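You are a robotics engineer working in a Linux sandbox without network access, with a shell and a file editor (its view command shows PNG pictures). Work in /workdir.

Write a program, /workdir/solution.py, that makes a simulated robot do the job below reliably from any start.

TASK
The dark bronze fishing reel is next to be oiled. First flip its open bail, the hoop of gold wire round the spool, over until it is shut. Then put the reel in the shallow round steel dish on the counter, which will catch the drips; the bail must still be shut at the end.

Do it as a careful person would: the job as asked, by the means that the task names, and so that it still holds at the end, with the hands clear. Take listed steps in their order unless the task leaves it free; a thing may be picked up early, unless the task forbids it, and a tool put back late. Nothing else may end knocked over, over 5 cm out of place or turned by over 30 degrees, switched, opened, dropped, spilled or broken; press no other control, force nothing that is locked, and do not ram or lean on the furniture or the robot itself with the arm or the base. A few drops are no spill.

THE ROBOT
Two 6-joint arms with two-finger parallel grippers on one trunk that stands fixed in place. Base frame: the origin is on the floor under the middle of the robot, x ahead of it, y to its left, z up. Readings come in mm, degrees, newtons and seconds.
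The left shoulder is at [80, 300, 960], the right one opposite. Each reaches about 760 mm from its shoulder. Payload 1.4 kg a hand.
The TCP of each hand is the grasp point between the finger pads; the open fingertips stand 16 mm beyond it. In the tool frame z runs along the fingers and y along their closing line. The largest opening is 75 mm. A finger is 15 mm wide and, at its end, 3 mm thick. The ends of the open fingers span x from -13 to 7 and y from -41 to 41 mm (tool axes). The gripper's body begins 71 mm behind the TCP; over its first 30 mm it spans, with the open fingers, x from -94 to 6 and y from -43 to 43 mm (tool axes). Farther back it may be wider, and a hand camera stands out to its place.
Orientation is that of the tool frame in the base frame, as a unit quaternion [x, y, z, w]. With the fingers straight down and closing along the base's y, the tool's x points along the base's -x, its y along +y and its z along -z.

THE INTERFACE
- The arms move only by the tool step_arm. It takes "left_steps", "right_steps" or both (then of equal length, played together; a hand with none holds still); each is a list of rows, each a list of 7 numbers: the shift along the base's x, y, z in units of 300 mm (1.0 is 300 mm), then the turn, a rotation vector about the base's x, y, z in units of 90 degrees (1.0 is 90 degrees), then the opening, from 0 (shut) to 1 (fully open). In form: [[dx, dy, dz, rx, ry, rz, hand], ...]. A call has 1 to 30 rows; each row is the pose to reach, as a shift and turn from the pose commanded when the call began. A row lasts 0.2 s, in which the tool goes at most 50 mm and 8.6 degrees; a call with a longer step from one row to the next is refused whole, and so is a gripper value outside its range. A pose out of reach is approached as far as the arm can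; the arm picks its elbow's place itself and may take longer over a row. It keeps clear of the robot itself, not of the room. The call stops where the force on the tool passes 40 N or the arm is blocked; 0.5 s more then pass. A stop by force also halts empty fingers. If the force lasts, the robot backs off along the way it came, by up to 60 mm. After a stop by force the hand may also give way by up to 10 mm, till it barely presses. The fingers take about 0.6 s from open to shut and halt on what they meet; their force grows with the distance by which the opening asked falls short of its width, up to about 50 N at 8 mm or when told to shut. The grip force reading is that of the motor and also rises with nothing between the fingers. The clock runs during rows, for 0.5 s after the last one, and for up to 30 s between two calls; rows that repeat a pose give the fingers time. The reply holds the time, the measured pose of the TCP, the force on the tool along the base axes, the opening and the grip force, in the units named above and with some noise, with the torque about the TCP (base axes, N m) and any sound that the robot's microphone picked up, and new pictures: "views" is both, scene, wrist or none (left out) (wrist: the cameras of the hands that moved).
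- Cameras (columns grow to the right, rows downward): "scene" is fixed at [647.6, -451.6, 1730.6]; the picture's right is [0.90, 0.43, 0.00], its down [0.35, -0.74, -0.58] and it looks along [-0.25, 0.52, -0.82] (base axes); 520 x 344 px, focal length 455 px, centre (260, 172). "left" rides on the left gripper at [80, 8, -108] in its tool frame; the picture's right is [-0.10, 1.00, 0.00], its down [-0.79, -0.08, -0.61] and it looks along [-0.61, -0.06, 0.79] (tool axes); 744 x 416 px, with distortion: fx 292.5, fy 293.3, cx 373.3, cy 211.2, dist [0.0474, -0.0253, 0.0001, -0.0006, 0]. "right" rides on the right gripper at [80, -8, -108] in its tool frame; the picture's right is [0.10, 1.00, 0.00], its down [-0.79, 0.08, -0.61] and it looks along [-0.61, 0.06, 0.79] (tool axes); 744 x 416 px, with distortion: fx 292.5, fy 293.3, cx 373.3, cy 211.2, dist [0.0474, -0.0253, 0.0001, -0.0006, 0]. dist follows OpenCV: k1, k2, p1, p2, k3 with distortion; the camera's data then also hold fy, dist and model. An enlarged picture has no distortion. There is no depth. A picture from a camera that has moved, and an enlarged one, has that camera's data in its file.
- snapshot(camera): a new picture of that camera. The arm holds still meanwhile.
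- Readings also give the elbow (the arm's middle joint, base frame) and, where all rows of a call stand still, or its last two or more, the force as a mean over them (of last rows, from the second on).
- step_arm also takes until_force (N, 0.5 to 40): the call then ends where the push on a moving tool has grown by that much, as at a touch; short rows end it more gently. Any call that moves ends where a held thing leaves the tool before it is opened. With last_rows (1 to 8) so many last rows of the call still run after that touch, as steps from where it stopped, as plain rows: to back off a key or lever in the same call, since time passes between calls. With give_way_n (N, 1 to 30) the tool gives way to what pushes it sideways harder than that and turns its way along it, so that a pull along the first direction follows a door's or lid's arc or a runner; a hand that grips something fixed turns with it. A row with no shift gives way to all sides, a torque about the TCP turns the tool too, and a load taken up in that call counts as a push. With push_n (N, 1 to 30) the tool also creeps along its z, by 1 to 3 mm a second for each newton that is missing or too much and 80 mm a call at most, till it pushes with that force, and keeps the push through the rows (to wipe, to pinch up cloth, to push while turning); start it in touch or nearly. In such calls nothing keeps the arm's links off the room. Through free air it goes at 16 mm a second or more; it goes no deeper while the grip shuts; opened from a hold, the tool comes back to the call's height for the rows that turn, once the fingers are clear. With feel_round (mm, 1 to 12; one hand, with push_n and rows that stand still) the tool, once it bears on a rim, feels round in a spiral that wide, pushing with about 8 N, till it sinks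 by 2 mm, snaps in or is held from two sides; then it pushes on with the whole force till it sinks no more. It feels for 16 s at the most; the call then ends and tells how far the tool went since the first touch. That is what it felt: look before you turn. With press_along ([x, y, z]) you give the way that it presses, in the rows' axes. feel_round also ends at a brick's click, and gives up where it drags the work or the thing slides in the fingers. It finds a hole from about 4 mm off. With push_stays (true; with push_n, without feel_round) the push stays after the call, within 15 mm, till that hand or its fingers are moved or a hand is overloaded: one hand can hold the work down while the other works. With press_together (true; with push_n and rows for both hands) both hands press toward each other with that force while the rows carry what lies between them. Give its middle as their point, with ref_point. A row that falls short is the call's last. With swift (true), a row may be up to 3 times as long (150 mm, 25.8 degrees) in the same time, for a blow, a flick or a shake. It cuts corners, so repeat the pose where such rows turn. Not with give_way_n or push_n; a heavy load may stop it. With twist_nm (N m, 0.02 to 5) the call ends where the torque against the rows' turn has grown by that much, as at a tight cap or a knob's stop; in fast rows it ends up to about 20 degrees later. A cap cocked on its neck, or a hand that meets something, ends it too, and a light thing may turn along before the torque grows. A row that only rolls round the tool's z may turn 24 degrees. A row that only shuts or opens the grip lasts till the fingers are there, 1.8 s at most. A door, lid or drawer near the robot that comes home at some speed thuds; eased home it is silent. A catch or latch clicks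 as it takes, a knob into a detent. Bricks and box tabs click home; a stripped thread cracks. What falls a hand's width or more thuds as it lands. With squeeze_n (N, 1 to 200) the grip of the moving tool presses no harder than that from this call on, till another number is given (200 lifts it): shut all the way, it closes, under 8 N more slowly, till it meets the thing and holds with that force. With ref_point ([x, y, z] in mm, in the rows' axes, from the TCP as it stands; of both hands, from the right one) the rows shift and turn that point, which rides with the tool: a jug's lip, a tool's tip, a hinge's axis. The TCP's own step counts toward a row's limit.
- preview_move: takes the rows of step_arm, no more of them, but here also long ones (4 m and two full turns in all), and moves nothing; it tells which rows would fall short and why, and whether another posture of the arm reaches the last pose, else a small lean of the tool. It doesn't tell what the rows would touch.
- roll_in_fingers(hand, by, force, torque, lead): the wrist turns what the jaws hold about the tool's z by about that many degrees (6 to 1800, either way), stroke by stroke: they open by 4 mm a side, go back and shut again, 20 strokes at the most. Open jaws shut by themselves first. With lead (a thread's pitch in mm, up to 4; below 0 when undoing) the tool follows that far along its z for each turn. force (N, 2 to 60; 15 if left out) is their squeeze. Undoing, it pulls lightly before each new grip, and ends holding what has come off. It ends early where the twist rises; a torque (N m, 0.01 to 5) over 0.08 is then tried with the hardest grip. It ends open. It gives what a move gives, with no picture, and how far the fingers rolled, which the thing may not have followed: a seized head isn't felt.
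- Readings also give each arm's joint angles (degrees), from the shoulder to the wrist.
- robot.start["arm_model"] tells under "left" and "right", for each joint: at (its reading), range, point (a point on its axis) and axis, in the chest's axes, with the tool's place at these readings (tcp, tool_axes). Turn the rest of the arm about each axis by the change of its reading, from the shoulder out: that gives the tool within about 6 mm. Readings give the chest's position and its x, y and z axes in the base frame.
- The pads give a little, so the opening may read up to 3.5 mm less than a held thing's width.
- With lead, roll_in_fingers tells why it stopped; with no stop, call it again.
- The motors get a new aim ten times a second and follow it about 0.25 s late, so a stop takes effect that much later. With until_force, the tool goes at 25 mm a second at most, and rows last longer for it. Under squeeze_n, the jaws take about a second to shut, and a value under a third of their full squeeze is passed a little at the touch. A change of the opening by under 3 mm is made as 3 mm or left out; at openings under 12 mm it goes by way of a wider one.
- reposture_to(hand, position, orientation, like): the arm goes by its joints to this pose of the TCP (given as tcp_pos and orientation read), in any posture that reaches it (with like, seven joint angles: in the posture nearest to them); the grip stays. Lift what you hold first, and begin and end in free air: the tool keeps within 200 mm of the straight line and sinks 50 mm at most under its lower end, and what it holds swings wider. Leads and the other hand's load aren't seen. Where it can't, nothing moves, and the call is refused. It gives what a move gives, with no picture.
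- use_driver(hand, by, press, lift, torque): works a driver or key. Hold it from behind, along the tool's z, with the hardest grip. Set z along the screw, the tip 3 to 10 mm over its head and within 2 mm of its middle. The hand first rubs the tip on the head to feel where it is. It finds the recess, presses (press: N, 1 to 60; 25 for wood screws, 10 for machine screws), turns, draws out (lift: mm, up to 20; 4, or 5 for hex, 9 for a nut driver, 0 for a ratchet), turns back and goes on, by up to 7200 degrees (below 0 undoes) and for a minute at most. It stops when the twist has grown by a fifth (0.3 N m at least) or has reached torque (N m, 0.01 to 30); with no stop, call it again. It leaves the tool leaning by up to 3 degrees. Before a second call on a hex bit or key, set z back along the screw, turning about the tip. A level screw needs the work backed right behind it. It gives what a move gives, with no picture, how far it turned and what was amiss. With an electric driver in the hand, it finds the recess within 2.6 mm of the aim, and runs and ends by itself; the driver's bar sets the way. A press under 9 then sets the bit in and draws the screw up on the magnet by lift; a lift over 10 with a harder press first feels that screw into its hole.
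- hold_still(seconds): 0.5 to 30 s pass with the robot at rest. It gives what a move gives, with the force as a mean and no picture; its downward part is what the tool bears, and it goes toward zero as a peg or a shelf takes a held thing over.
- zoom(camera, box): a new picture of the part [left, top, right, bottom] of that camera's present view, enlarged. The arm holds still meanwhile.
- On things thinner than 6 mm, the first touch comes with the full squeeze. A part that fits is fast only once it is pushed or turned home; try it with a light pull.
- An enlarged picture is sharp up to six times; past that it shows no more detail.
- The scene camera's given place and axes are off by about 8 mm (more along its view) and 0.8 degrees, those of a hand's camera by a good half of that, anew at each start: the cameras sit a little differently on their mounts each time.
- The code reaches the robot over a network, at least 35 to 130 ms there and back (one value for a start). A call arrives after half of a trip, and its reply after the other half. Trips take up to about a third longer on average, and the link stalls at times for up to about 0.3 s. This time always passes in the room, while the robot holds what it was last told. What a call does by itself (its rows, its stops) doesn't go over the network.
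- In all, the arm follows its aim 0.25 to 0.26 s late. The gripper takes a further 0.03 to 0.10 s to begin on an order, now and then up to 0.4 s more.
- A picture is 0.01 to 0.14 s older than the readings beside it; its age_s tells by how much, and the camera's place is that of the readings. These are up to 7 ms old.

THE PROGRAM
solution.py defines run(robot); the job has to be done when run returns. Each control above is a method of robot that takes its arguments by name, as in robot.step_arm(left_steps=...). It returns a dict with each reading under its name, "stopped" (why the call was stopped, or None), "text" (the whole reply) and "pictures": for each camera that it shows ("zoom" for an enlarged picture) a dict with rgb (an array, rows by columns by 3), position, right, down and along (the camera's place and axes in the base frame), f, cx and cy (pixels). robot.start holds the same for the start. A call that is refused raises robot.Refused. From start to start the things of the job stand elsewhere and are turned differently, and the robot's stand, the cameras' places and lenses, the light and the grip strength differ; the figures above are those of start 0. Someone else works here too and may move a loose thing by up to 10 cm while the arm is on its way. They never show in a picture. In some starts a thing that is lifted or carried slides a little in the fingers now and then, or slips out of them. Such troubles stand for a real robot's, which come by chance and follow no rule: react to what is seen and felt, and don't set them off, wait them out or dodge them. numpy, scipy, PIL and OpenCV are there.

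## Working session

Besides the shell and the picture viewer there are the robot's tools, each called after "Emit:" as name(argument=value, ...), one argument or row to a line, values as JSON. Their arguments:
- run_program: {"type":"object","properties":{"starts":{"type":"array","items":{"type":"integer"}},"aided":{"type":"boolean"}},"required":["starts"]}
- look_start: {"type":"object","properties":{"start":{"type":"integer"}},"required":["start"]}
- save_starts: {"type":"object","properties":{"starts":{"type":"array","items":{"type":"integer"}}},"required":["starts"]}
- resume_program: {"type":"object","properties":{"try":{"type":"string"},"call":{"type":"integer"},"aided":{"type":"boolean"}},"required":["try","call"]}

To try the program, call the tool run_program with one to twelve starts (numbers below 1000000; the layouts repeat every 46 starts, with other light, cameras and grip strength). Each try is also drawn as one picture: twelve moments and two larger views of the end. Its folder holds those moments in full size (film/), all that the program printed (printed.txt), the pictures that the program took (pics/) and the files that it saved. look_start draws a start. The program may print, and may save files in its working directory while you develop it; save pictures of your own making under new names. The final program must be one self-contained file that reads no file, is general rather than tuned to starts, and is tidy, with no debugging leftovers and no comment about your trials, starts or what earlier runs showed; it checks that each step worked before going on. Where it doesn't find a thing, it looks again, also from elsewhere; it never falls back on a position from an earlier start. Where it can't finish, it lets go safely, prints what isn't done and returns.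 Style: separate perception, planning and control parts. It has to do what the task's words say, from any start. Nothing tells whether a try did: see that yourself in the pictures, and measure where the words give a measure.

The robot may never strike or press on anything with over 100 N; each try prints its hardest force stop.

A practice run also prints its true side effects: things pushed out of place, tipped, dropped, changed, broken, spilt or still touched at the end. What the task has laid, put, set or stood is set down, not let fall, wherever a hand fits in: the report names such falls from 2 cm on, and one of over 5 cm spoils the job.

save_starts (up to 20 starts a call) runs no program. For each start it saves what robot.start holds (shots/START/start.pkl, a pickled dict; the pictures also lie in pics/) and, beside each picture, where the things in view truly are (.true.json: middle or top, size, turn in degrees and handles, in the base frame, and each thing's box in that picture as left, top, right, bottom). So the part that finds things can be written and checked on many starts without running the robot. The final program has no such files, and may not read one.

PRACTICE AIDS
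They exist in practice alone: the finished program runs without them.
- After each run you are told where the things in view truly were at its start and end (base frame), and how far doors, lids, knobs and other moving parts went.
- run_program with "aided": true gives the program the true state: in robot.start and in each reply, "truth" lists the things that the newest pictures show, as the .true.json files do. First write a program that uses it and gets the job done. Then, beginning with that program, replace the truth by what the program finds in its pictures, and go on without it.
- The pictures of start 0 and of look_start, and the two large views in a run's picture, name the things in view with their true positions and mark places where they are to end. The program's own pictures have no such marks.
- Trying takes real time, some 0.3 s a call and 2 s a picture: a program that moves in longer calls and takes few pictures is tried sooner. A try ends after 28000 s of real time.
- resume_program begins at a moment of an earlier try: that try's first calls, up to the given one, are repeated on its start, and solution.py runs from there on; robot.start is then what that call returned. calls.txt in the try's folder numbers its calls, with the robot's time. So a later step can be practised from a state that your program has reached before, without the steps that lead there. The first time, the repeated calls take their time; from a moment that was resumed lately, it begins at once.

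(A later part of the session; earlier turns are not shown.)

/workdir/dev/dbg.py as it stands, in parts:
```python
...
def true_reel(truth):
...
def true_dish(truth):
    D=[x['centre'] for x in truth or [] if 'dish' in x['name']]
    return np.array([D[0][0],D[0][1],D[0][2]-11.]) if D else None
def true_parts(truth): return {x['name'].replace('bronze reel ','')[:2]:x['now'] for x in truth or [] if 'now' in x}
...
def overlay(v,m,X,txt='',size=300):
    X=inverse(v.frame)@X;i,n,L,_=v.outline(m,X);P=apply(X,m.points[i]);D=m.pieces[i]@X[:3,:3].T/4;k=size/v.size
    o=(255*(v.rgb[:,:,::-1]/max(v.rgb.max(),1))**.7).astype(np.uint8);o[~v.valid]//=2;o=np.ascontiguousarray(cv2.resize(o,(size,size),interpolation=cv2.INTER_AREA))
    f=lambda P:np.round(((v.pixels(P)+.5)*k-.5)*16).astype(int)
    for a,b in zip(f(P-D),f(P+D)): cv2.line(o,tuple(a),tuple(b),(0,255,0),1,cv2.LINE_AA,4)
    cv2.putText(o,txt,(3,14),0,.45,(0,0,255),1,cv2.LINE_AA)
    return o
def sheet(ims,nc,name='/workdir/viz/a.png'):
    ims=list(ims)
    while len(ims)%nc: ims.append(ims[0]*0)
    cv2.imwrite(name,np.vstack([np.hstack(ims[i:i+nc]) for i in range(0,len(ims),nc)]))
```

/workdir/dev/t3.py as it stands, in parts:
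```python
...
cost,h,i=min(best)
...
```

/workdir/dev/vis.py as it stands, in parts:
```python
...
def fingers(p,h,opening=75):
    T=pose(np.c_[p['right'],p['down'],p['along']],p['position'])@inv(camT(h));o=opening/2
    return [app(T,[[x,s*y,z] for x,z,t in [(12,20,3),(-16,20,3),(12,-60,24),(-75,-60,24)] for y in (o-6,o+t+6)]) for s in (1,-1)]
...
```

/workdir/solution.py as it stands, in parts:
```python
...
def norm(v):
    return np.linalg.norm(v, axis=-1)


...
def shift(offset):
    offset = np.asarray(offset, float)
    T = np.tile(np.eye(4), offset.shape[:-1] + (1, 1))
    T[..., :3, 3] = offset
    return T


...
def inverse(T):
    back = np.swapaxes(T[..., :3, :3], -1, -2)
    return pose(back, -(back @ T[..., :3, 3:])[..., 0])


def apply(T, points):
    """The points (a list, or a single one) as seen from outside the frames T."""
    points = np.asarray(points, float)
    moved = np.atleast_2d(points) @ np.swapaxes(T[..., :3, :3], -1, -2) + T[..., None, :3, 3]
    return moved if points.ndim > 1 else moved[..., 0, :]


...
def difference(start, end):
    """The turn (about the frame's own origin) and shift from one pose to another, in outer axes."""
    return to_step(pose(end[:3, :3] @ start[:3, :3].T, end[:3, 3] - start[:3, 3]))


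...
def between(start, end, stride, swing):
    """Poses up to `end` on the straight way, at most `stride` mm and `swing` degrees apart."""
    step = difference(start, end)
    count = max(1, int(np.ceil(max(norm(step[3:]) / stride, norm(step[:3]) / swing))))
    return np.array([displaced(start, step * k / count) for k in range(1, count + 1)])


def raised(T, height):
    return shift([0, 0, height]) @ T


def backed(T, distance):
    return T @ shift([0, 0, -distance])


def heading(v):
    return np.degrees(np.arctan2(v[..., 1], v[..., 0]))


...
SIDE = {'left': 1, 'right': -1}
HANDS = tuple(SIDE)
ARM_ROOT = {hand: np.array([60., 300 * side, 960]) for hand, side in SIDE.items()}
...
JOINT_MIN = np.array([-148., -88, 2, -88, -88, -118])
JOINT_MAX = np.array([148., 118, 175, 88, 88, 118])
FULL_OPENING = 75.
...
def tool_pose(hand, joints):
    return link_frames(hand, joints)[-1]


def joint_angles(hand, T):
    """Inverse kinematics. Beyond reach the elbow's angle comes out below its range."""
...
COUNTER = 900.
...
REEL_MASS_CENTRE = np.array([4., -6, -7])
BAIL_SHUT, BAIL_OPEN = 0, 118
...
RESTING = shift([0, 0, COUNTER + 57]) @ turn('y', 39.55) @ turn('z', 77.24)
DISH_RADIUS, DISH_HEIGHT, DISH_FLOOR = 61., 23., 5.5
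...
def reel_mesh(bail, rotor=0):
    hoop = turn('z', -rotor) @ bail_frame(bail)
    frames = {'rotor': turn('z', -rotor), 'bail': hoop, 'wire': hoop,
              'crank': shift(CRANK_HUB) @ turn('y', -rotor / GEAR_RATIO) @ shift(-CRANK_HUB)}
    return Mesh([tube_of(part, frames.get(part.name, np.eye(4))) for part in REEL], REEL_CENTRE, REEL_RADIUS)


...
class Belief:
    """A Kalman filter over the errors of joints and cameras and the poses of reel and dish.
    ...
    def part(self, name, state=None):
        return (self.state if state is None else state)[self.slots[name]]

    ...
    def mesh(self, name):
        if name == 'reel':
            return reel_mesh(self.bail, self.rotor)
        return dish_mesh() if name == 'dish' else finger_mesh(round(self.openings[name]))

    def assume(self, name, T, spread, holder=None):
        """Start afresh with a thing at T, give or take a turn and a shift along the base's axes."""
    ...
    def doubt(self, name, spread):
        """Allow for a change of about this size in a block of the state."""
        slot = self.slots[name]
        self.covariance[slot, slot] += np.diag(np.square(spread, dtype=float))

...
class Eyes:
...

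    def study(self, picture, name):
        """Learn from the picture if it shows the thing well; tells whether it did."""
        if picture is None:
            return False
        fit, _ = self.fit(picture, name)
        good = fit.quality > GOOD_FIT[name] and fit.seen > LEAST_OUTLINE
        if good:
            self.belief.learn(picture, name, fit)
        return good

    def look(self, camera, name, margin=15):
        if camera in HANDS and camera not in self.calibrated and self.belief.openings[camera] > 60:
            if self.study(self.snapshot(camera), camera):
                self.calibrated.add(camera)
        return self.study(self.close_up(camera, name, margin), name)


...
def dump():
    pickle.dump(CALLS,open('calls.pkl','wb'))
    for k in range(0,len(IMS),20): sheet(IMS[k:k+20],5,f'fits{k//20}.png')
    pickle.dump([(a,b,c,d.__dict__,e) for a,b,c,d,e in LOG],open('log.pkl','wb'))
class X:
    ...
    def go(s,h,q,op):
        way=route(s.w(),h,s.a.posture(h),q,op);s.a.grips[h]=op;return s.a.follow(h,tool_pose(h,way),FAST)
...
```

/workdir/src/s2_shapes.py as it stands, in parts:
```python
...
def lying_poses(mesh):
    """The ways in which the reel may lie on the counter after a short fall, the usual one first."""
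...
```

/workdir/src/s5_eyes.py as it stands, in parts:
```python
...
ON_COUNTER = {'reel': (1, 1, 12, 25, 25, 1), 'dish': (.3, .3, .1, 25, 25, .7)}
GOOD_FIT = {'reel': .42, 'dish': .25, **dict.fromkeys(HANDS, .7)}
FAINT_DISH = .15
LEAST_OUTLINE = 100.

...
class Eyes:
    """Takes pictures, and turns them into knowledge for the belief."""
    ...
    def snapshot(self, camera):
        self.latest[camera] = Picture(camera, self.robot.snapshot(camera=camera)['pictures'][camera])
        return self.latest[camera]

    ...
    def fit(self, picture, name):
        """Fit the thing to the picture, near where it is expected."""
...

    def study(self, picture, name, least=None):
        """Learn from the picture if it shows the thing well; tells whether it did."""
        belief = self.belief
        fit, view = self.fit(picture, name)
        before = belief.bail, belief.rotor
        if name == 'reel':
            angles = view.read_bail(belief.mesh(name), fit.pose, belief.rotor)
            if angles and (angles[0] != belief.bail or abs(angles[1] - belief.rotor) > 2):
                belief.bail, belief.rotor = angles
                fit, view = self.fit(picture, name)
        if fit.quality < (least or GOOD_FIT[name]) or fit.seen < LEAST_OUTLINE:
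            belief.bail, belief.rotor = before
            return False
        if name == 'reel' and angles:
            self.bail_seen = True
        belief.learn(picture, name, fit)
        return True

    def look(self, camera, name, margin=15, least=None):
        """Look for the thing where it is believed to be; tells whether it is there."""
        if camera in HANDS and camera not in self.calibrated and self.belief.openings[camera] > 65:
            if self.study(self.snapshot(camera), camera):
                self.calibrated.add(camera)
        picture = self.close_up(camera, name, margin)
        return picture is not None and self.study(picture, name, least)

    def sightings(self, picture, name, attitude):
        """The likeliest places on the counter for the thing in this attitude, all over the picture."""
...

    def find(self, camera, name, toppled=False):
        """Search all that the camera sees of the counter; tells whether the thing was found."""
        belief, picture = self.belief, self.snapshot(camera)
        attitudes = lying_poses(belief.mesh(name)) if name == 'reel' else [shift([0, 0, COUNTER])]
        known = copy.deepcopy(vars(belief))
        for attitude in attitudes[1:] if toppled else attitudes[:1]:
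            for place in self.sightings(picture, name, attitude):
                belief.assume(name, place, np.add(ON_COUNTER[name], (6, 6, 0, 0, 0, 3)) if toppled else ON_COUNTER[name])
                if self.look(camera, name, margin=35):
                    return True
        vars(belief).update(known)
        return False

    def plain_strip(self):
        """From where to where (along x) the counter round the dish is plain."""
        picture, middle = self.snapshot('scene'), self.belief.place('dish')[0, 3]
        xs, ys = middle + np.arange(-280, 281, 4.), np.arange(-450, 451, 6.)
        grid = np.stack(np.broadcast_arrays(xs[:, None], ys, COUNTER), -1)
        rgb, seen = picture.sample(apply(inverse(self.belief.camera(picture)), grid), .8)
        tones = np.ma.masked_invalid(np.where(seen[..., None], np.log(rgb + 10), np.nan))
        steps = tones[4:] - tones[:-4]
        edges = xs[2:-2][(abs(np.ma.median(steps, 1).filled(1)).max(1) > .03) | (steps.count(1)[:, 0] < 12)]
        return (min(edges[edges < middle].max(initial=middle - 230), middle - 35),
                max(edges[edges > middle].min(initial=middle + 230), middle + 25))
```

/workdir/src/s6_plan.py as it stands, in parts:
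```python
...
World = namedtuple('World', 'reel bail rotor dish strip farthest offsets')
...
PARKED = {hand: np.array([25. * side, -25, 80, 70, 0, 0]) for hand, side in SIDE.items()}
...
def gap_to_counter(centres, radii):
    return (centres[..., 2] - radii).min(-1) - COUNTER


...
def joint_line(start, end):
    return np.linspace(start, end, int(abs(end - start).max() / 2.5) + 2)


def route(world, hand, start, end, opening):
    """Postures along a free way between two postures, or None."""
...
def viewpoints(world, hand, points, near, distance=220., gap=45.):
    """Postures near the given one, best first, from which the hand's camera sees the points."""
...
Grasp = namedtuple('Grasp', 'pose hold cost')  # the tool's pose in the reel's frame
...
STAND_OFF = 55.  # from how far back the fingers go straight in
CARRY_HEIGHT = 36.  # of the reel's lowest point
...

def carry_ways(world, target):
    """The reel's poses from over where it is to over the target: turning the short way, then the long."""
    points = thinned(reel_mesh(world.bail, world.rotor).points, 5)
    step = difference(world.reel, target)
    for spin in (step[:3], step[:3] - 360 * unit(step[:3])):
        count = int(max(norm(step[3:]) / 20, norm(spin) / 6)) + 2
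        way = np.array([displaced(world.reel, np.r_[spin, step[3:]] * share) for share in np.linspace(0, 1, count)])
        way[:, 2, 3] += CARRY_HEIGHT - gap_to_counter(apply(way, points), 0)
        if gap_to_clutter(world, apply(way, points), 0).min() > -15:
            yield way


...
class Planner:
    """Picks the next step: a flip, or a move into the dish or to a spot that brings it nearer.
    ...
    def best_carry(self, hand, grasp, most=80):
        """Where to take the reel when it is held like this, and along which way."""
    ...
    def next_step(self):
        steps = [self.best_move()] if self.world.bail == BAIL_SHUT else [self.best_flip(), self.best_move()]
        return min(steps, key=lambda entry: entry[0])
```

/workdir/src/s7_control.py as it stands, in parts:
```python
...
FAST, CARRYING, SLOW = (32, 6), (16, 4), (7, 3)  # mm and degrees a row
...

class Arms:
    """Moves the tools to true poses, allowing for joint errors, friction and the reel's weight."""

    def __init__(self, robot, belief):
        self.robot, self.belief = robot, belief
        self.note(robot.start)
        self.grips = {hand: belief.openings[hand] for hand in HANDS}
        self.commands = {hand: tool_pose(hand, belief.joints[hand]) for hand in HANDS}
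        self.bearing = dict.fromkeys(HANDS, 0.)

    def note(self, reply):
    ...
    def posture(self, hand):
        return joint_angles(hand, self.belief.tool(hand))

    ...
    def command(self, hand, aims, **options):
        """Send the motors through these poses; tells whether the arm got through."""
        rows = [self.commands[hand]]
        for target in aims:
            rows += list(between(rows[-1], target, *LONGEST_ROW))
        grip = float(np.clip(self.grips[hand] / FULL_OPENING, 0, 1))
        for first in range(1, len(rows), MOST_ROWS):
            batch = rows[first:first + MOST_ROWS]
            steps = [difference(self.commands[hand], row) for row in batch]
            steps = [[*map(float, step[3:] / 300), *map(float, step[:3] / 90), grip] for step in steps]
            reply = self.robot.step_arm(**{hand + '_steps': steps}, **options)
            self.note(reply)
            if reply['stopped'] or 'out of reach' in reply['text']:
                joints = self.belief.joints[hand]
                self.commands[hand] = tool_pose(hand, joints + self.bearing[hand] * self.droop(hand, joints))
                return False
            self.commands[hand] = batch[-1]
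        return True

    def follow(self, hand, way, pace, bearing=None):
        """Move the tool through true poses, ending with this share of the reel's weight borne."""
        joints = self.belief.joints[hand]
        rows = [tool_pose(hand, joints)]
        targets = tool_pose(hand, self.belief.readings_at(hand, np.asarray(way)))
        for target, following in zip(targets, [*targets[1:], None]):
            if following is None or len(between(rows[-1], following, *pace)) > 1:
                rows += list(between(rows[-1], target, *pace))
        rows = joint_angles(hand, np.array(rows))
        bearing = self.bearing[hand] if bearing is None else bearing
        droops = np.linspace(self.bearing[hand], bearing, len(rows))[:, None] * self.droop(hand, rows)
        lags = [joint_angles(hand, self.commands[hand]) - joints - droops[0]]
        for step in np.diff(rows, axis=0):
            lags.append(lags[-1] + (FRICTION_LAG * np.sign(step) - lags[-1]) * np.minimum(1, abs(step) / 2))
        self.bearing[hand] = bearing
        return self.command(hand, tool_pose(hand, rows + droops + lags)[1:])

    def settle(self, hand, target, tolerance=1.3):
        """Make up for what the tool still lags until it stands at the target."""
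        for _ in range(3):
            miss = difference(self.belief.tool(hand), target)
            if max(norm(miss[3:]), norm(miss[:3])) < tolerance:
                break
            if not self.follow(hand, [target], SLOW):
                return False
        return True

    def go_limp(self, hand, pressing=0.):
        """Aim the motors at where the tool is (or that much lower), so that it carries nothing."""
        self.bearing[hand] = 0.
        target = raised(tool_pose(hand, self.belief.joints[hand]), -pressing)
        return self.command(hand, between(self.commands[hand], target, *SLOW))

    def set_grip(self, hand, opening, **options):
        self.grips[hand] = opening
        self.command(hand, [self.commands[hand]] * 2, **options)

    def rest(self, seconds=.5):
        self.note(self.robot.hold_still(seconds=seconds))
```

```bash
cd /workdir; ls runs; grep -il "stop" runs/*/printed.txt | head; grep -h -i "stop\|reach" runs/*/printed.txt | cut -c1-260 | head -20; python3 - <<'E'
import pickle,glob
for f in sorted(glob.glob('/workdir/runs/*/calls.pkl'))[-1:]:
    C=pickle.load(open(f,'rb'))
    for k,kw,o in C[1:3]: print(k,list(o.keys()),'\n',o['text'])
E
```

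```text
002_start1
005_start1
005_start10
005_start2
005_start3
006_start41
007_start41
008_start52
009_start11
009_start2
010_start41
011_start11
011_start12
012_start28
012_start30
013_start28
014_start28
015_start28
016_start28
017_start28
runs/007_start41/printed.txt
left hand out of reach, approached as far as the arm can: row 1 (row 1: joint 4 at its end (1 is at the shoulder); short by 26.0 mm and 0.0 degrees)
chest axes: [[1.0, 0.0, 0.0], [0.0, 1.0, 0.0], [0.0, 0.0, 1.0]] ['stopped', 'text', 't', 'left_tcp_pos', 'left_orientation', 'left_force', 'left_ft_torque', 'left_opening', 'left_gripper_force', 'left_joint angles', 'left_elbow', 'left hand out of reach, appro
step_arm ['stopped', 'text', 't', 'left_tcp_pos', 'left_orientation', 'left_force', 'left_ft_torque', 'left_opening', 'left_gripper_force', 'left_joint angles', 'left_elbow', 'right_tcp_pos', 'right_orientation', 'right_force', 'right_ft_torque', 'right_opening', 'right_gripper_force', 'right_joint angles', 'right_elbow', "left joints allow a turn about the tool's z of", 'chest position', 'chest axes', 'truth'] 
 t: 0.8
left_tcp_pos: [284.9, 299.5, 1033.3]
left_orientation: [0.007, 1.0, 0.003, 0.023]
left_force: [4.3, 0.4, 3.2]
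left_ft_torque: [-0.01, 0.07, -0.08]
left_opening: 75.2
left_gripper_force: 0.0
left_joint angles: [0.5, -2.0, 0.0, 94.0, 85.4, 90.4, -0.3]
left_elbow: [70.9, 300.0, 1224.0]
right_tcp_pos: [238.3, -462.1, 1034.5]
right_orientation: [0.002, 1.0, -0.002, 0.004]
right_force: [0.0, 0.5, 0.3]
right_ft_torque: [0.0, 0.01, -0.02]
right_opening: 75.2
right_gripper_force: 0.1
right_joint angles: [-36.2, 1.3, 0.0, 90.7, 87.4, 89.9, -36.0]
right_elbow: [81.0, -314.9, 1223.9]
left joints allow a turn about the tool's z of: [120.0, -120.0]
chest position: [-0.0, 0.0, 960.0]
chest axes: [[1.0, 0.0, 0.0], [0.0, 1.0, 0.0], [0.0, 0.0, 1.0]]
step_arm ['stopped', 'text', 't', 'left_tcp_pos', 'left_orientation', 'left_force', 'left_ft_torque', 'left_opening', 'left_gripper_force', 'left_joint angles', 'left_elbow', 'right_tcp_pos', 'right_orientation', 'right_force', 'right_ft_torque', 'right_opening', 'right_gripper_force', 'right_joint angles', 'right_elbow', "left joints allow a turn about the tool's z of", 'chest position', 'chest axes', 'truth'] 
 t: 3.6
left_tcp_pos: [281.6, 403.1, 1218.3]
left_orientation: [-0.188, 0.859, 0.103, 0.465]
left_force: [0.4, 1.5, 0.8]
left_ft_torque: [0.0, 0.13, -0.07]
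left_opening: 75.2
left_gripper_force: 0.1
left_joint angles: [-25.0, -26.7, 0.0, 81.4, 68.3, 89.9, -0.3]
left_elbow: [-29.0, 258.1, 1195.8]
right_tcp_pos: [238.3, -462.1, 1034.5]
right_orientation: [0.002, 1.0, -0.002, 0.004]
right_force: [-0.4, 0.3, 0.0]
right_ft_torque: [0.03, -0.02, -0.02]
right_opening: 75.2
right_gripper_force: 0.0
right_joint angles: [-36.2, 1.3, 0.0, 90.7, 87.4, 89.9, -36.0]
right_elbow: [81.0, -314.9, 1223.9]
left joints allow a turn about the tool's z of: [130.0, -120.0]
chest position: [-0.0, 0.0, 960.0]
chest axes: [[1.0, 0.0, 0.0], [0.0, 1.0, 0.0], [0.0, 0.0, 1.0]]
```

```bash
cd /workdir; python3 - <<'E'
s=open('src/s7_control.py').read()
s=s.replace('''

class Arms:''','''

class Setback(Exception):
    """Something did not go as planned."""


class Arms:''')
s=s.replace('''"""Send the motors through these poses; tells whether the arm got through."""''','''"""Send the motors through these poses."""''')
s=s.replace('''                return False
            self.commands[hand] = batch[-1]
        return True
''','''                raise Setback(f"the {hand} arm stopped short: {reply['stopped'] or 'out of reach'}")
            self.commands[hand] = batch[-1]
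''')
s=s.replace('''    def follow(self, hand, way, pace, bearing=None):''','''    def follow(self, hand, way, pace, bearing=None, **options):''')
s=s.replace('''        return self.command(hand, tool_pose(hand, rows + droops + lags)[1:])
''','''        self.command(hand, tool_pose(hand, np.clip(rows + droops + lags, JOINT_MIN + .5, JOINT_MAX - .5))[1:], **options)
''')
s=s.replace('''            if not self.follow(hand, [target], SLOW):
                return False
        return True
''','''            self.follow(hand, [target], SLOW)
''')
s=s.replace("        return self.command(hand, between(self.commands[hand], target, *SLOW))","        self.command(hand, between(self.commands[hand], target, *SLOW))")
s=s.replace('''    def set_grip(self, hand, opening, **options):
        self.grips[hand] = opening
        self.command(hand, [self.commands[hand]] * 2, **options)
''','''    def set_grip(self, hand, opening):
        self.grips[hand] = opening
        self.command(hand, [self.commands[hand]] * 2)
''')
open('src/s7_control.py','w').write(s)

s=open('src/s5_eyes.py').read()
old=s[s.index("    def find(self, camera, name, toppled=False):"):s.index("    def plain_strip")]
new='''    def find(self, camera, name):
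        """Search all that the camera sees of the counter; tells whether the thing was found."""
        belief, picture = self.belief, self.snapshot(camera)
        attitudes, spread = [RESTING if name == 'reel' else shift([0, 0, COUNTER])], ON_COUNTER[name]
        if name == 'reel' and name in belief.anchors:
            attitudes, spread = lying_poses(belief.mesh(name)), ANY_WAY_UP
        known = copy.deepcopy(vars(belief))
        for attitude in attitudes:
            for place in self.sightings(picture, name, attitude):
                belief.assume(name, place, spread)
                if self.look(camera, name, margin=35):
                    return True
        vars(belief).update(known)
        return False

'''
s=s.replace(old,new)
s=s.replace("FAINT_DISH = .15\n","")
s=s.replace("GOOD_FIT = {","ANY_WAY_UP = (6, 6, 12, 25, 25, 4)\nGOOD_FIT = {")
s=s.replace("def study(self, picture, name, least=None):","def study(self, picture, name):").replace("(least or GOOD_FIT[name])","GOOD_FIT[name]")
s=s.replace("def look(self, camera, name, margin=15, least=None):","def look(self, camera, name, margin=15):").replace("self.study(picture, name, least)","self.study(picture, name)")
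open('src/s5_eyes.py','w').write(s)
E
cat > src/s8_job.py <<'E'


# ======================================================================================
# The job
# ======================================================================================

MOST_STEPS = 16
OVERLOOK = np.array([0., 10, 70, 80, 0, 0])  # a posture high over all things, the camera facing the counter
UNMOVED = {'reel': (.3, .3, .7, .7, .7, .2), 'dish': (0, 0, 0, .7, .7, 0)}
NUDGED = {'reel': (2, 2, 4, 4, 4, 1.5), 'dish': (0, 0, 0, 3, 3, 0)}
SLIDES = [(2, 4, 2, 2, 1, 2), (5, 20, 5, 8, 2, 8)]  # how the reel may have slid in the fingers, in tool axes


class Job:
    """Surveys the counter, takes the best step, and goes on so until the job is seen to be done."""

    def __init__(self, robot):
        self.robot, self.belief = robot, Belief()
        self.arms, self.eyes = Arms(robot, self.belief), Eyes(robot, self.belief)
        self.strip, self.farthest, self.setbacks = None, 0., 0
        self.engaged = None  # the hand that has reached in, and the opening with which it gets out
        self.hold = None

    # ---- Knowing the state of things

    def world(self):
        belief = self.belief
        return World(belief.place('reel'), belief.bail, belief.rotor, belief.place('dish'), self.strip,
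                     self.farthest, {hand: belief.part((hand, 'joints')) for hand in HANDS})

    def planner(self):
        return Planner(self.world(), whim=.7 * self.setbacks)

    def check_on(self, name, *cameras):
        """Whether one of the cameras sees the thing where it is believed to be."""
        self.belief.doubt(name, UNMOVED[name])
        return any(self.eyes.look(camera, name) for camera in cameras)

    def locate(self, name):
        """Look where the thing was, then all over the counter, then from above with each free hand."""
        belief, arms = self.belief, self.arms
        if name in belief.anchors and self.check_on(name, 'scene') or self.eyes.find('scene', name):
            return True
        for hand in HANDS:
            if hand != belief.holder:
                for yaw in (-12, -42):
                    arms.swing(hand, OVERLOOK + [yaw * SIDE[hand], 0, 0, 0, 0, 0])
                    found = name in belief.anchors and self.check_on(name, hand) or self.eyes.find(hand, name)
                    if found:
                        break
                arms.swing(hand, PARKED[hand])
                if found:
                    return True
        return False

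    def survey(self):
        """With both hands out of the way, make sure of the reel, its bail and the dish."""
        belief = self.belief
        for hand in HANDS:
            self.park(hand)
        if not self.locate('reel'):
            raise Setback('the reel is not to be seen')
        if not self.locate('dish') and 'dish' not in belief.anchors:
            raise Setback('the dish is not to be seen')
        self.strip = self.strip or self.eyes.plain_strip()
        self.farthest = max(self.farthest, apply(belief.place('reel'), belief.mesh('reel').corners)[:, 0].max())
        for hand in sorted(HANDS, key=lambda hand: -SIDE[hand] * belief.place('reel')[1, 3]):
            if not self.eyes.bail_seen:
                yaw = heading(belief.place('reel')[:3, 3] - ARM_ROOT[hand])
                self.inspect(hand, 'reel', OVERLOOK + [yaw, 0, 0, 0, 0, 0])
                self.park(hand)

    def inspect(self, hand, name, near):
        """Look closely at a thing with the hand's camera, from a posture near the given one."""
        belief = self.belief
        postures = viewpoints(self.world(), hand, apply(belief.place(name), belief.mesh(name).corners[::20]), near)
        if not len(postures):
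            raise Setback(f'there is no place from which to look at the {name}')
        self.travel(hand, postures[9 * self.setbacks % len(postures)])
        if not (self.check_on(name, hand) or self.eyes.find(hand, name) or self.check_on(name, 'scene')):
            raise Setback(f'the {name} is not where it was')

    def choose_step(self):
        """Plan, let the hand that is to act look closely, and plan again with what it has seen."""
        informed = set()
        while True:
            step = self.planner().next_step()[1]
            if step is None:
                raise Setback('neither hand gets at the reel')
            if step.hand in informed:
                return step
            informed.add(step.hand)
            if isinstance(step, Move) and step.carry.into_dish:
                tool = backed(step.carry.target @ step.grasp.pose, STAND_OFF)
                self.inspect(step.hand, 'dish', joint_angles(step.hand, tool))
            tool = self.belief.place('reel') @ (step.stroke[0] if isinstance(step, Flip) else step.grasp.pose)
            self.inspect(step.hand, 'reel', joint_angles(step.hand, backed(tool, STAND_OFF)))

    # ---- Getting about

    def travel(self, hand, posture):
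        """Take the arm along a free way to a posture, the other arm being parked."""
        if abs(posture - PARKED[hand]).max() > 0:
            self.park(HANDS[hand == HANDS[0]])
        way = route(self.world(), hand, self.arms.posture(hand), posture, self.arms.grips[hand])
        if way is None:
            raise Setback('there is no free way for the arm')
        self.arms.follow(hand, tool_pose(hand, way), FAST)
        self.arms.rest()

    def park(self, hand):
        if abs(self.arms.posture(hand) - PARKED[hand]).max() < 8:
            return
        if self.strip:
            self.travel(hand, PARKED[hand])
        else:
            tool = self.belief.tool(hand)
            self.arms.follow(hand, [shift([-30, 0, max(0, COUNTER + 100 - tool[2, 3])]) @ tool], FAST)
            self.arms.swing(hand, PARKED[hand])
        if self.arms.grips[hand] < FULL_OPENING - 5:
            self.arms.set_grip(hand, FULL_OPENING)

    def reach_in(self, hand, goal, opening):
        """Bring the tool straight in to a pose in the reel's frame, after a last look at the reel."""
        belief, arms = self.belief, self.arms
        if 0 < opening < FULL_OPENING:
            arms.set_grip(hand, opening)
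        self.travel(hand, joint_angles(hand, backed(belief.place('reel') @ goal, STAND_OFF)))
        if not self.check_on('reel', hand, 'scene'):
            self.eyes.find(hand, 'reel')
            raise Setback('the reel is not where it was')
        if opening == 0:
            arms.set_grip(hand, 0)
        self.engaged, self.eyes.bail_seen = (hand, opening), False
        for back in (25, 0):
            tool = backed(belief.place('reel') @ goal, back)
            arms.follow(hand, [tool], SLOW)
            arms.settle(hand, tool)

    def back_out(self):
        """Let go, and draw the fingers straight back from the reel."""
        belief, arms, (hand, opening) = self.belief, self.arms, self.engaged
        arms.set_grip(hand, opening)
        if belief.holder:
            belief.assume('reel', belief.place('reel'), (3, 3, 1, 1, 1, 2))
        belief.doubt('reel', NUDGED['reel'])
        arms.follow(hand, [backed(belief.tool(hand), STAND_OFF)], SLOW, bearing=0.)
        self.engaged = None

    # ---- Acting on the reel

    def flip(self, hand, stroke):
        self.reach_in(hand, stroke[0], 0)
        self.arms.follow(hand, self.belief.place('reel') @ stroke[1:], SLOW)
        self.belief.bail = BAIL_SHUT

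    def pick_up(self, hand, grasp):
        belief, arms = self.belief, self.arms
        self.reach_in(hand, grasp.pose, grasp.hold.opening)
        reel = belief.place('reel')
        arms.set_grip(hand, 0)
        if abs(belief.openings[hand] - grasp.hold.width) > 5:
            raise Setback('the fingers missed their hold')
        self.hold = grasp.hold
        belief.assume('reel', reel, (2, 2, 2, 1.5, 1.5, 1.5), holder=hand)
        arms.follow(hand, [raised(reel @ grasp.pose, 3)], SLOW, bearing=1.)
        arms.follow(hand, [raised(reel @ grasp.pose, CARRY_HEIGHT - 6)], SLOW)

    def present_grasp(self, hand):
        """Feel and see how the reel now sits in the fingers."""
        belief = self.belief
        self.arms.rest()
        if abs(belief.openings[hand] - self.hold.width) > 6:
            self.put_down(hand)
            raise Setback('the reel has slipped')
        for slide in SLIDES:
            belief.doubt('reel', slide)
            if self.eyes.look(hand, 'reel') or self.eyes.look('scene', 'reel'):
                break
        return Grasp(inverse(belief.place('reel')) @ belief.tool(hand), self.hold, 0)

    def deliver(self, hand):
        """Carry the reel to the best place, and lower it once it is seen to hover over that."""
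        belief, arms = self.belief, self.arms
        for legs in range(5):
            grasp = self.present_grasp(hand)
            carry = self.planner().best_carry(hand, grasp)[1]
            if carry is None:
                break
            arms.follow(hand, carry.way @ grasp.pose, CARRYING)
            if legs and len(carry.way) < 4:
                return self.set_down(hand, carry.target @ grasp.pose)
            arms.rest()
            if carry.into_dish and not (self.check_on('dish', hand, 'scene') or self.eyes.find(hand, 'dish')):
                self.locate('dish')
        self.put_down(hand)
        raise Setback('no place was found to which the reel can be carried')

    def set_down(self, hand, tool):
        arms = self.arms
        arms.follow(hand, [raised(tool, 12)], SLOW)
        arms.settle(hand, raised(tool, 12), tolerance=.9)
        arms.follow(hand, [tool], SLOW)
        arms.go_limp(hand, pressing=3)
        arms.go_limp(hand)
        self.belief.doubt('dish', NUDGED['dish'])

    def put_down(self, hand):
        """Lower whatever the fingers hold right where it is, and let go."""
        belief, arms = self.belief, self.arms
        if belief.openings[hand] > 4:
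            height = gap_to_counter(apply(belief.place('reel'), belief.mesh('reel').corners), 0)
            with contextlib.suppress(Setback):
                arms.follow(hand, [raised(belief.tool(hand), -height)], SLOW, until_force=10)
        arms.go_limp(hand)
        self.back_out()

    # ---- The whole

    def left_to_do(self):
        if not self.strip:
            return ['finding the reel and the dish']
        world = self.world()
        return ([] if world.bail == BAIL_SHUT else ['shutting the bail']) + (
            [] if lies_in_dish(world) else ['putting the reel in the dish'])

    def advance(self):
        """Take one step; tells whether it turned out that none was left."""
        belief = self.belief
        if belief.holder:
            self.deliver(belief.holder)
        if self.engaged:
            self.back_out()
        self.survey()
        if not self.left_to_do():
            return True
        step = self.choose_step()
        if isinstance(step, Flip):
            self.flip(step.hand, step.stroke)
        else:
            self.pick_up(step.hand, step.grasp)
        return False

    def give_up(self):
        with contextlib.suppress(Setback, self.robot.Refused):
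            if self.belief.holder:
                self.put_down(self.belief.holder)
            if self.engaged:
                self.back_out()
            for hand in HANDS:
                self.park(hand)
        print('Not done:', ' and '.join(self.left_to_do()) or 'making sure that the reel lies in the dish')


def run(robot):
    job = Job(robot)
    for _ in range(MOST_STEPS):
        try:
            if job.advance():
                print('Done: the bail is shut and the reel lies in the dish.')
                return
        except (Setback, robot.Refused) as setback:
            print('Setback:', setback)
            job.setbacks += 1
    job.give_up()
E
python3 - <<'E'
s=open('/workdir/src/s7_control.py').read()
s=s.replace('''    def settle(self''','''    def swing(self, hand, posture):
        """Move straight, joint by joint, to a posture; for use high above all things."""
        self.follow(hand, tool_pose(hand, joint_line(self.posture(hand), posture)), FAST)
        self.rest()

    def settle(self''')
open('/workdir/src/s7_control.py','w').write(s)
s=open('/workdir/src/s6_plan.py').read()
s=s.replace('''def carry_ways(''','''def lies_in_dish(world):
    """Whether the reel's weight is over the dish's floor and its body reaches down to that."""
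    local = shift(-world.dish[:3, 3]) @ world.reel
    points = apply(local, reel_mesh(world.bail, world.rotor).corners)
    lowest = points[norm(points[:, :2]) < DISH_RADIUS - 10, 2].min(initial=np.inf)
    return norm(apply(local, REEL_MASS_CENTRE)[:2]) < 28 and lowest < DISH_FLOOR + 7


def carry_ways(''')
open('/workdir/src/s6_plan.py','w').write(s)
E
cat > dev/w0.py <<'E'

# ---------------------------------------------------------------- development wrapper
IMS=[];LOG=[];CALLS=[];NOTES=[]
def note(*a): NOTES.append(' '.join(map(str,a)))
class Spy:
    def __init__(s,r): s.r=r;s.start=r.start;s.Refused=r.Refused;s.truth=r.start.get('truth');s.n=0;s.t=0;CALLS.append(('start',{},{a:b for a,b in r.start.items() if a!='pictures'}))
    def __getattr__(s,k):
        f=getattr(s.r,k)
        def g(*a,**kw):
            o=f(*a,**kw);s.n+=1;s.t=o.get('t',s.t);CALLS.append((k,kw,{a:b for a,b in o.items() if a!='pictures'}))
            if o.get('pictures'): s.truth=o.get('truth')
            if o.get('stopped'): note('STOP',s.n,o['stopped'])
            for l in o['text'].split('\n'):
                if 'out of reach' in l or 'sound' in l or 'heard' in l: note('  !',s.n,l[:150])
            return o
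        return g
_fit=Eyes.fit
def _fit2(self,picture,name):
    b=copy.deepcopy(self.belief);fit,v=_fit(self,picture,name);LOG.append((picture.camera,picture.data,name,b,self.robot.truth))
    IMS.append(overlay(v,self.belief.mesh(name),fit.pose,f'{len(IMS)} {picture.camera} {name} {fit.quality:.2f} {fit.seen:.0f}',240));self.last=fit;return fit,v
Eyes.fit=_fit2
_study=Eyes.study
def _study2(self,picture,name):
    was=self.bail_seen;self.bail_seen=False;before=self.belief.place(name) if name in self.belief.anchors else None
    ok=_study(self,picture,name);b=self.belief;t=self.robot.truth;e=''
    if name=='reel' and true_reel(t) is not None: e=f'err {difference(true_reel(t),b.place(name))} {true_parts(t).get("ba")} {true_parts(t).get("ro")}'
    if name=='dish' and true_dish(t) is not None: e=f'err {b.place(name)[:3,3]-true_dish(t)}'
    note(f'   #{len(IMS)-1} c{self.robot.n} {picture.camera} {name} {self.last.quality:.2f} {self.last.seen:.0f}','ok' if ok else 'FAIL',(f'bail {b.bail} {b.rotor}' if self.bail_seen else ''),'d',difference(before,b.place(name)) if before is not None else '',e)
    self.bail_seen|=was;return ok
Eyes.study=_study2
def _trace(cls,name,show=lambda *a:''):
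    f=getattr(cls,name)
    def g(self,*a,**k):
        note(f'c{self.robot.n} t{self.robot.t:.0f} {name}',show(self,*a))
        try: return f(self,*a,**k)
        except Setback as e:
            if not hasattr(e,'noted'): e.noted=1;note('SETBACK',e)
            raise
    setattr(cls,name,g)
def _dir(T): d=-(RESTING@T)[:3,2];return '(%d,%d)'%(heading(d),np.degrees(np.arcsin(d[2])))
SUMMARY=[]
def _s(x): SUMMARY.append(x);return x
_trace(Job,'survey');_trace(Job,'inspect',lambda s,h,n,q:h+' '+n);_trace(Job,'flip',lambda s,h,st:_s('F'+h[0]+_dir(st[0])))
_trace(Job,'pick_up',lambda s,h,g:_s(('T' if g.hold.width<30 else 'S' if apply(g.pose,[-7,0,2])[2]<30 else 'L')+h[0]+_dir(g.pose)))
_trace(Job,'deliver');_trace(Job,'set_down',lambda s,h,T:T[:3,3]);_trace(Job,'put_down');_trace(Job,'back_out');_trace(Job,'choose_step');_trace(Eyes,'find',lambda s,c,n:c+' '+n)
_run=run
def run(robot):
    r=Spy(robot);t=time.process_time()
    try: _run(r)
    finally:
        print(*SUMMARY,'calls',r.n,'t',round(r.t),'cpu',round(time.process_time()-t),'fails',sum('FAIL' in n for n in NOTES))
        open('notes.txt','w').write('\n'.join(NOTES)+'\n')
        pickle.dump(CALLS,open('calls.pkl','wb'))
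        for k in range(0,len(IMS),30): sheet(IMS[k:k+30],6,f'fits{k//30}.png')
        pickle.dump([(a,b,c,d.__dict__,e) for a,b,c,d,e in LOG],open('log.pkl','wb'))
E
cat > dev/mk.sh <<'E'
#!/bin/bash
# mk.sh: final build; mk.sh w0 [more]: with the development wrapper
cd /workdir; extra=""; [ $# -gt 0 ] && extra=dev/dbg.py; for n in "$@"; do extra="$extra dev/$n.py"; done
cat src/s[1-8]*.py $extra > solution.py; python3 -m py_compile solution.py
E
dev/mk.sh w0; df -h /workdir | tail -1
```

```text
/dev/vda        252G  2.1G   80G   3% /
```

Emit:
run_program(
  starts=[28,5],
  aided=true,
)

```text
start 28: the program ran to its end; ended at 132 s after 71 calls; force stops 0; side effects: none; picture: runs/018_start28/film.png
truly, at the start (base frame, mm): bronze reel bail middle [418.0, 10.0, 987.0], turned to 118.0 degrees (shut 0.0, open 118.0); bronze reel middle [489.0, -6.0, 949.0], turned 32.0 degrees; parts dish middle [506.0, -229.0, 911.0], turned -18.0 degrees; bronze reel anti-reverse switch middle [456.0, 51.0, 944.0], turned to -22.0 degrees (shut -22.0, open 22.0); bronze reel rotor middle [459.0, 19.0, 960.0], turned to -1.7 degrees (shut 0.0, open 360.0); bronze reel spool middle [448.0, 7.0, 980.0], turned 32.0 degrees; bronze reel drag knob middle [435.0, -7.0, 1002.0], turned 32.0 degrees; bronze reel crank middle [438.0, 8.0, 917.0], turned to -0.3 degrees (shut 0.0, open 360.0); bronze reel grip middle [392.0, -21.0, 917.0], turned to 1.9 degrees (shut 0.0, open 360.0)
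truly, at the end (base frame, mm): bronze reel bail middle [475.0, -221.0, 1004.0], turned to -0.0 degrees (shut 0.0, open 118.0); bronze reel middle [519.0, -251.0, 951.0], turned 31.0 degrees; parts dish middle [505.0, -229.0, 911.0], turned -18.0 degrees; bronze reel drag knob middle [465.0, -258.0, 1004.0], turned 31.0 degrees; bronze reel spool middle [477.0, -242.0, 982.0], turned 31.0 degrees; bronze reel grip middle [422.0, -268.0, 917.0], turned to 8.0 degrees (shut 0.0, open 360.0); bronze reel rotor middle [488.0, -229.0, 963.0], turned to -1.9 degrees (shut 0.0, open 360.0); bronze reel crank middle [468.0, -237.0, 920.0], turned to -0.4 degrees (shut 0.0, open 360.0); bronze reel anti-reverse switch middle [484.0, -196.0, 950.0], turned to -22.0 degrees (shut -22.0, open 22.0)
truly, parts that move: bronze reel bail turns from 0 (shut) to 118 (open) degrees: 118 at the start, -0 to 118 on the way, -0 at the end; bronze reel anti-reverse switch turns from -22 (shut) to 22 (open) degrees: -22 at the start, -22 to -22 on the way, -22 at the end; bronze reel rotor turns from 0 (shut) to 360 (open) degrees: -1.7 at the start, -3.6 to -1.7 on the way, -1.9 at the end; bronze reel crank turns from 0 (shut) to 360 (open) degrees: -0.3 at the start, -0.7 to -0.3 on the way, -0.4 at the end; bronze reel grip turns from 0 (shut) to 360 (open) degrees: 1.9 at the start, 1.9 to 8.5 on the way, 8 at the end; large silver reel bail turns from 0 (shut) to 118 (open) degrees: -0 at the start, -0 to -0 on the way, -0 at the end; medium silver reel rotor turns from 0 (shut) to 360 (open) degrees: -0 at the start, -0 to -0 on the way, -0 at the end
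Done: the bail is shut and the reel lies in the dish.
Fr(-33,20) Lr(0,50) calls 71 t 132 cpu 42 fails 0

start 5: the program ran to its end; ended at 309 s after 157 calls; force stops 0; side effects: none; picture: runs/018_start5/film.png
truly, at the start (base frame, mm): bronze reel bail middle [619.0, 208.0, 986.0], turned to 118.0 degrees (shut 0.0, open 118.0); bronze reel middle [565.0, 257.0, 949.0], turned -177.0 degrees; parts dish middle [497.0, -113.0, 911.0], turned -122.0 degrees; bronze reel rotor middle [580.0, 220.0, 960.0], turned to -2.8 degrees (shut 0.0, open 360.0); bronze reel crank middle [603.0, 220.0, 917.0], turned to -0.5 degrees (shut 0.0, open 360.0); bronze reel spool middle [595.0, 226.0, 980.0], turned -177.0 degrees; bronze reel drag knob middle [613.0, 232.0, 1002.0], turned -177.0 degrees; bronze reel grip middle [657.0, 223.0, 917.0], turned to 1.9 degrees (shut 0.0, open 360.0)
truly, at the end (base frame, mm): bronze reel bail middle [550.0, -119.0, 977.0], turned to -0.0 degrees (shut 0.0, open 118.0); bronze reel middle [533.0, -88.0, 951.0], turned 118.0 degrees; parts dish middle [497.0, -113.0, 911.0], turned -122.0 degrees; bronze reel drag knob middle [536.0, -140.0, 1006.0], turned 118.0 degrees; bronze reel spool middle [521.0, -128.0, 983.0], turned 118.0 degrees; bronze reel anti-reverse switch middle [476.0, -120.0, 950.0], turned to -22.0 degrees (shut -22.0, open 22.0); bronze reel grip middle [520.0, -196.0, 917.0], turned to 52.1 degrees (shut 0.0, open 360.0)
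truly, parts that move: bronze reel bail turns from 0 (shut) to 118 (open) degrees: 118 at the start, -0 to 118 on the way, -0 at the end; bronze reel rotor turns from 0 (shut) to 360 (open) degrees: -2.8 at the start, -2.8 to 150.5 on the way, 150.5 at the end; bronze reel crank turns from 0 (shut) to 360 (open) degrees: -0.5 at the start, -0.5 to 28.9 on the way, 28.9 at the end; bronze reel grip turns from 0 (shut) to 360 (open) degrees: 1.9 at the start, 0.9 to 53.8 on the way, 52.1 at the end; medium silver reel rotor turns from 0 (shut) to 360 (open) degrees: -0 at the start, -0 to -0 on the way, -0 at the end; medium silver reel bail turns from 0 (shut) to 118 (open) degrees: -0 at the start, -0 to -0 on the way, -0 at the end; bronze reel anti-reverse switch turns from -22 (shut) to 22 (open) degrees: -22 at the start, -22 to -22 on the way, -22 at the end; small silver reel rotor turns from 0 (shut) to 360 (open) degrees: -0 at the start, -0 to -0 on the way, -0 at the end
Done: the bail is shut and the reel lies in the dish.
Tl(179,17) Fr(-58,17) Fl(-177,41) Fr(-78,23) Lr(-78,30) calls 157 t 308 cpu 103 fails 7
```

```bash
cd /workdir; cut -c1-170 runs/018_start5/notes.txt
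```

```text
c0 t0 survey 
c6 t14 find scene reel
   #0 c8 scene reel 0.69 804 ok bail 118 0 d [-0.1  0.4  4.1  5.8 -1.9  0. ] err [  0.5   0.6   0.5 -14.7  -3.8   0. ] 118.0 -2.8
c8 t14 find scene dish
   #1 c10 scene dish 0.60 688 ok  d [ 0.1  0.1  0.  12.9 15.6  0.3] err [-2.7 17.   0.3]
c11 t14 choose_step 
c11 t14 inspect left reel
   #2 c14 left left 0.51 268 FAIL  d  
   #3 c15 left reel 0.60 1062 ok bail 118 0 d [-0.2  0.3 -0.2 11.1 -1.3  0.2] err [ 0.6  0.1 -0.2  1.6  2.  -0.5] 118.0 -2.8
c15 t48 pick_up Tl(179,17)
   #4 c19 left reel 0.58 892 ok  d [-0.6  0.2  0.4 -3.7 -1.5 -0.2] err [-0.1  0.2  0.2 -2.2  0.5 -0.6] 118.0 -2.8
c30 t67 deliver 
   #5 c32 left reel 0.48 822 ok  d [-4.   3.5  6.9  3.9  3.5  0.5] err [-2.1 -0.7 -0.7 -3.6 -1.1  1.1] 118.0 6.6
   #6 c36 left reel 0.47 835 ok  d [ 0.4 -0.4  1.  -0.1  0.2  0.2] err [ -0.8   0.6  -0.7 -13.3   9.6  -2.8] 118.0 6.1
c37 t80 set_down [490.4 134.5 933.2]
c41 t84 back_out 
c43 t87 survey 
   #8 c47 scene reel 0.65 1309 ok bail 118 4 d [ 0.2 -0.4 -0.3  4.  -4.5 -2.5] err [  0.1   0.7  -1.2 -10.9   6.7  -6.5] 118.0 3.3
   #9 c48 scene dish 0.59 682 ok  d [ 0.1 -0.  -0.   1.   1.2  0.2] err [-0.3 19.6  0.6]
c48 t94 choose_step 
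c48 t94 inspect right reel
   #10 c52 right right 0.70 258 ok  d  
   #11 c53 right reel 0.62 722 ok  d [-0.6  0.3  1.4  3.5 -0.5  0.8] err [ 0.2  0.3  1.3 -7.6  6.2 -6.6] 118.0 3.3
c53 t117 flip Fr(-58,17)
   #12 c56 right reel 0.63 916 ok bail 118 4 d [-0.1  0.6  0.6 -0.3 -1.7  0.2] err [ 0.1  0.9  1.9 -7.9  4.5 -6.4] 118.0 3.3
c64 t135 back_out 
c66 t138 survey 
   #14 c70 scene reel 0.67 1408 ok bail 118 85 d [ 0.1 -1.5  4.1  2.   3.  -1.8] err [ 0.4 -0.1  0.  -9.9  4.5 -9.2] 118.0 84.6
   #15 c71 scene dish 0.59 686 ok  d [ 0.1  0.  -0.   0.7  0.9  0.1] err [ 4.6 19.   0.8]
c71 t146 choose_step 
c71 t146 inspect left reel
   #16 c74 left left 0.74 247 ok  d  
   #17 c75 left reel 0.67 677 ok  d [0.1 0.5 0.2 4.7 0.5 5.3] err [ 1.   0.3  0.6 -5.5  6.6 -4.6] 118.0 84.6
c75 t167 flip Fl(-177,41)
   #18 c78 left reel 0.64 589 ok bail 118 85 d [-0.5  0.4 -0.9 -0.3  0.7  0.3] err [ 0.5  0.7 -0.3 -5.8  7.2 -4.2] 118.0 84.6
c85 t186 back_out 
c87 t189 survey 
   #20 c91 scene reel 0.62 1138 ok bail 118 149 d [-0.7 -1.9  4.   1.   1.7 -1.8] err [ 1.2  0.2  0.3 -8.8  4.9 -7. ] 118.0 149.4
   #21 c92 scene dish 0.59 683 ok  d [ 0.1  0.  -0.   0.7  0.7  0.1] err [ 4.6 19.   1.3]
c92 t195 choose_step 
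c92 t195 inspect right reel
   #22 c96 right reel 0.60 1095 ok bail 118 149 d [-0.5  0.4  0.9  2.7  1.4  1.6] err [ 0.6  0.9  0.8 -6.1  6.2 -5.9] 118.0 149.4
c96 t218 flip Fr(-78,23)
   #23 c99 right reel 0.63 697 ok bail 118 149 d [-0.3  0.1  0.1  0.5 -0.1 -0.1] err [ 0.3  1.1  0.9 -5.7  6.1 -5.9] 118.0 149.4
c106 t235 back_out 
c108 t238 survey 
   #24 c112 scene reel 0.68 1189 ok bail 0 149 d [ 0.6 -0.5 -0.4 -0.9 -0.3 -0.7] err [ 1.1  0.2  0.9 -6.5  5.8 -6.6] -0.0 146.0
   #25 c113 scene dish 0.59 686 ok  d [ 0.1 -0.  -0.   0.6  0.6  0.1] err [ 6.6 19.8  1.6]
c113 t247 choose_step 
c113 t247 inspect right dish
   #26 c116 right dish 0.03 688 FAIL  d [0. 0. 0. 0. 0. 0.] err [ 6.6 19.8  1.6]
c116 t255 find right dish
   #27 c118 right dish 0.18 471 FAIL  d [0. 0. 0. 0. 0. 0.] err [ 415.2 1864.4    0. ]
   #28 c119 right dish 0.24 517 FAIL  d [0. 0. 0. 0. 0. 0.] err [  66.2 1040.1    0. ]
   #29 c120 scene dish 0.51 689 ok  d [ 0.  -0.  -0.   0.5  0.3  0.1] err [ 7.1 20.1  1.6]
c120 t255 inspect right reel
   #31 c123 right reel 0.65 922 ok bail 0 152 d [0.2 0.1 1.9 0.8 1.2 0.6] err [ 0.9  0.5  2.3 -5.9  7.  -6.7] -0.0 146.0
c123 t260 pick_up Lr(-78,30)
   #32 c126 right reel 0.67 787 ok bail 0 152 d [ 0.3 -0.2  1.   0.2  0.  -0.2] err [ 1.3  0.4  3.3 -5.7  7.  -6.9] -0.0 146.0
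c133 t277 deliver 
   #34 c135 right reel 0.27 961 FAIL  d [0. 0. 0. 0. 0. 0.] err [ 2.1  0.1  4.5 -4.4  6.3 -4.1] -0.0 147.4
   #35 c136 scene reel 0.64 1038 ok bail 0 152 d [-0.9 -0.1 -3.6 -0.   0.1 -1.6] err [ 1.1 -0.   0.9 -4.4  6.4 -5.7] -0.0 147.5
   #36 c139 right dish 0.04 73 FAIL  d [0. 0. 0. 0. 0. 0.] err [ 9.6 20.9  1.6]
   #37 c140 scene dish 0.57 486 ok  d [ 0.1 -0.  -0.   0.4  0.5  0.1] err [10.  21.4  1.7]
   #39 c142 right reel 0.29 983 FAIL  d [0. 0. 0. 0. 0. 0.] err [ 0.9  0.2  1.  -1.3  5.9 -9.1] -0.0 148.6
   #40 c143 scene reel 0.64 1029 ok bail 0 152 d [ 0.2 -0.   0.  -1.5  1.4 -3. ] err [  1.    0.1   1.1  -2.8   7.2 -12.1] -0.0 148.7
c144 t292 set_down [ 524.8 -129.   997.1]
c151 t299 back_out 
c153 t302 survey 
   #41 c156 scene reel 0.64 1149 ok bail 0 152 d [ 0.8 -1.7 -1.9  0.7  0.8 -0.1] 
   #42 c157 scene dish 0.53 327 ok  d [ 0.   0.  -0.  -0.1  0.3  0.1] err [ 9.5 21.   1.8]
```

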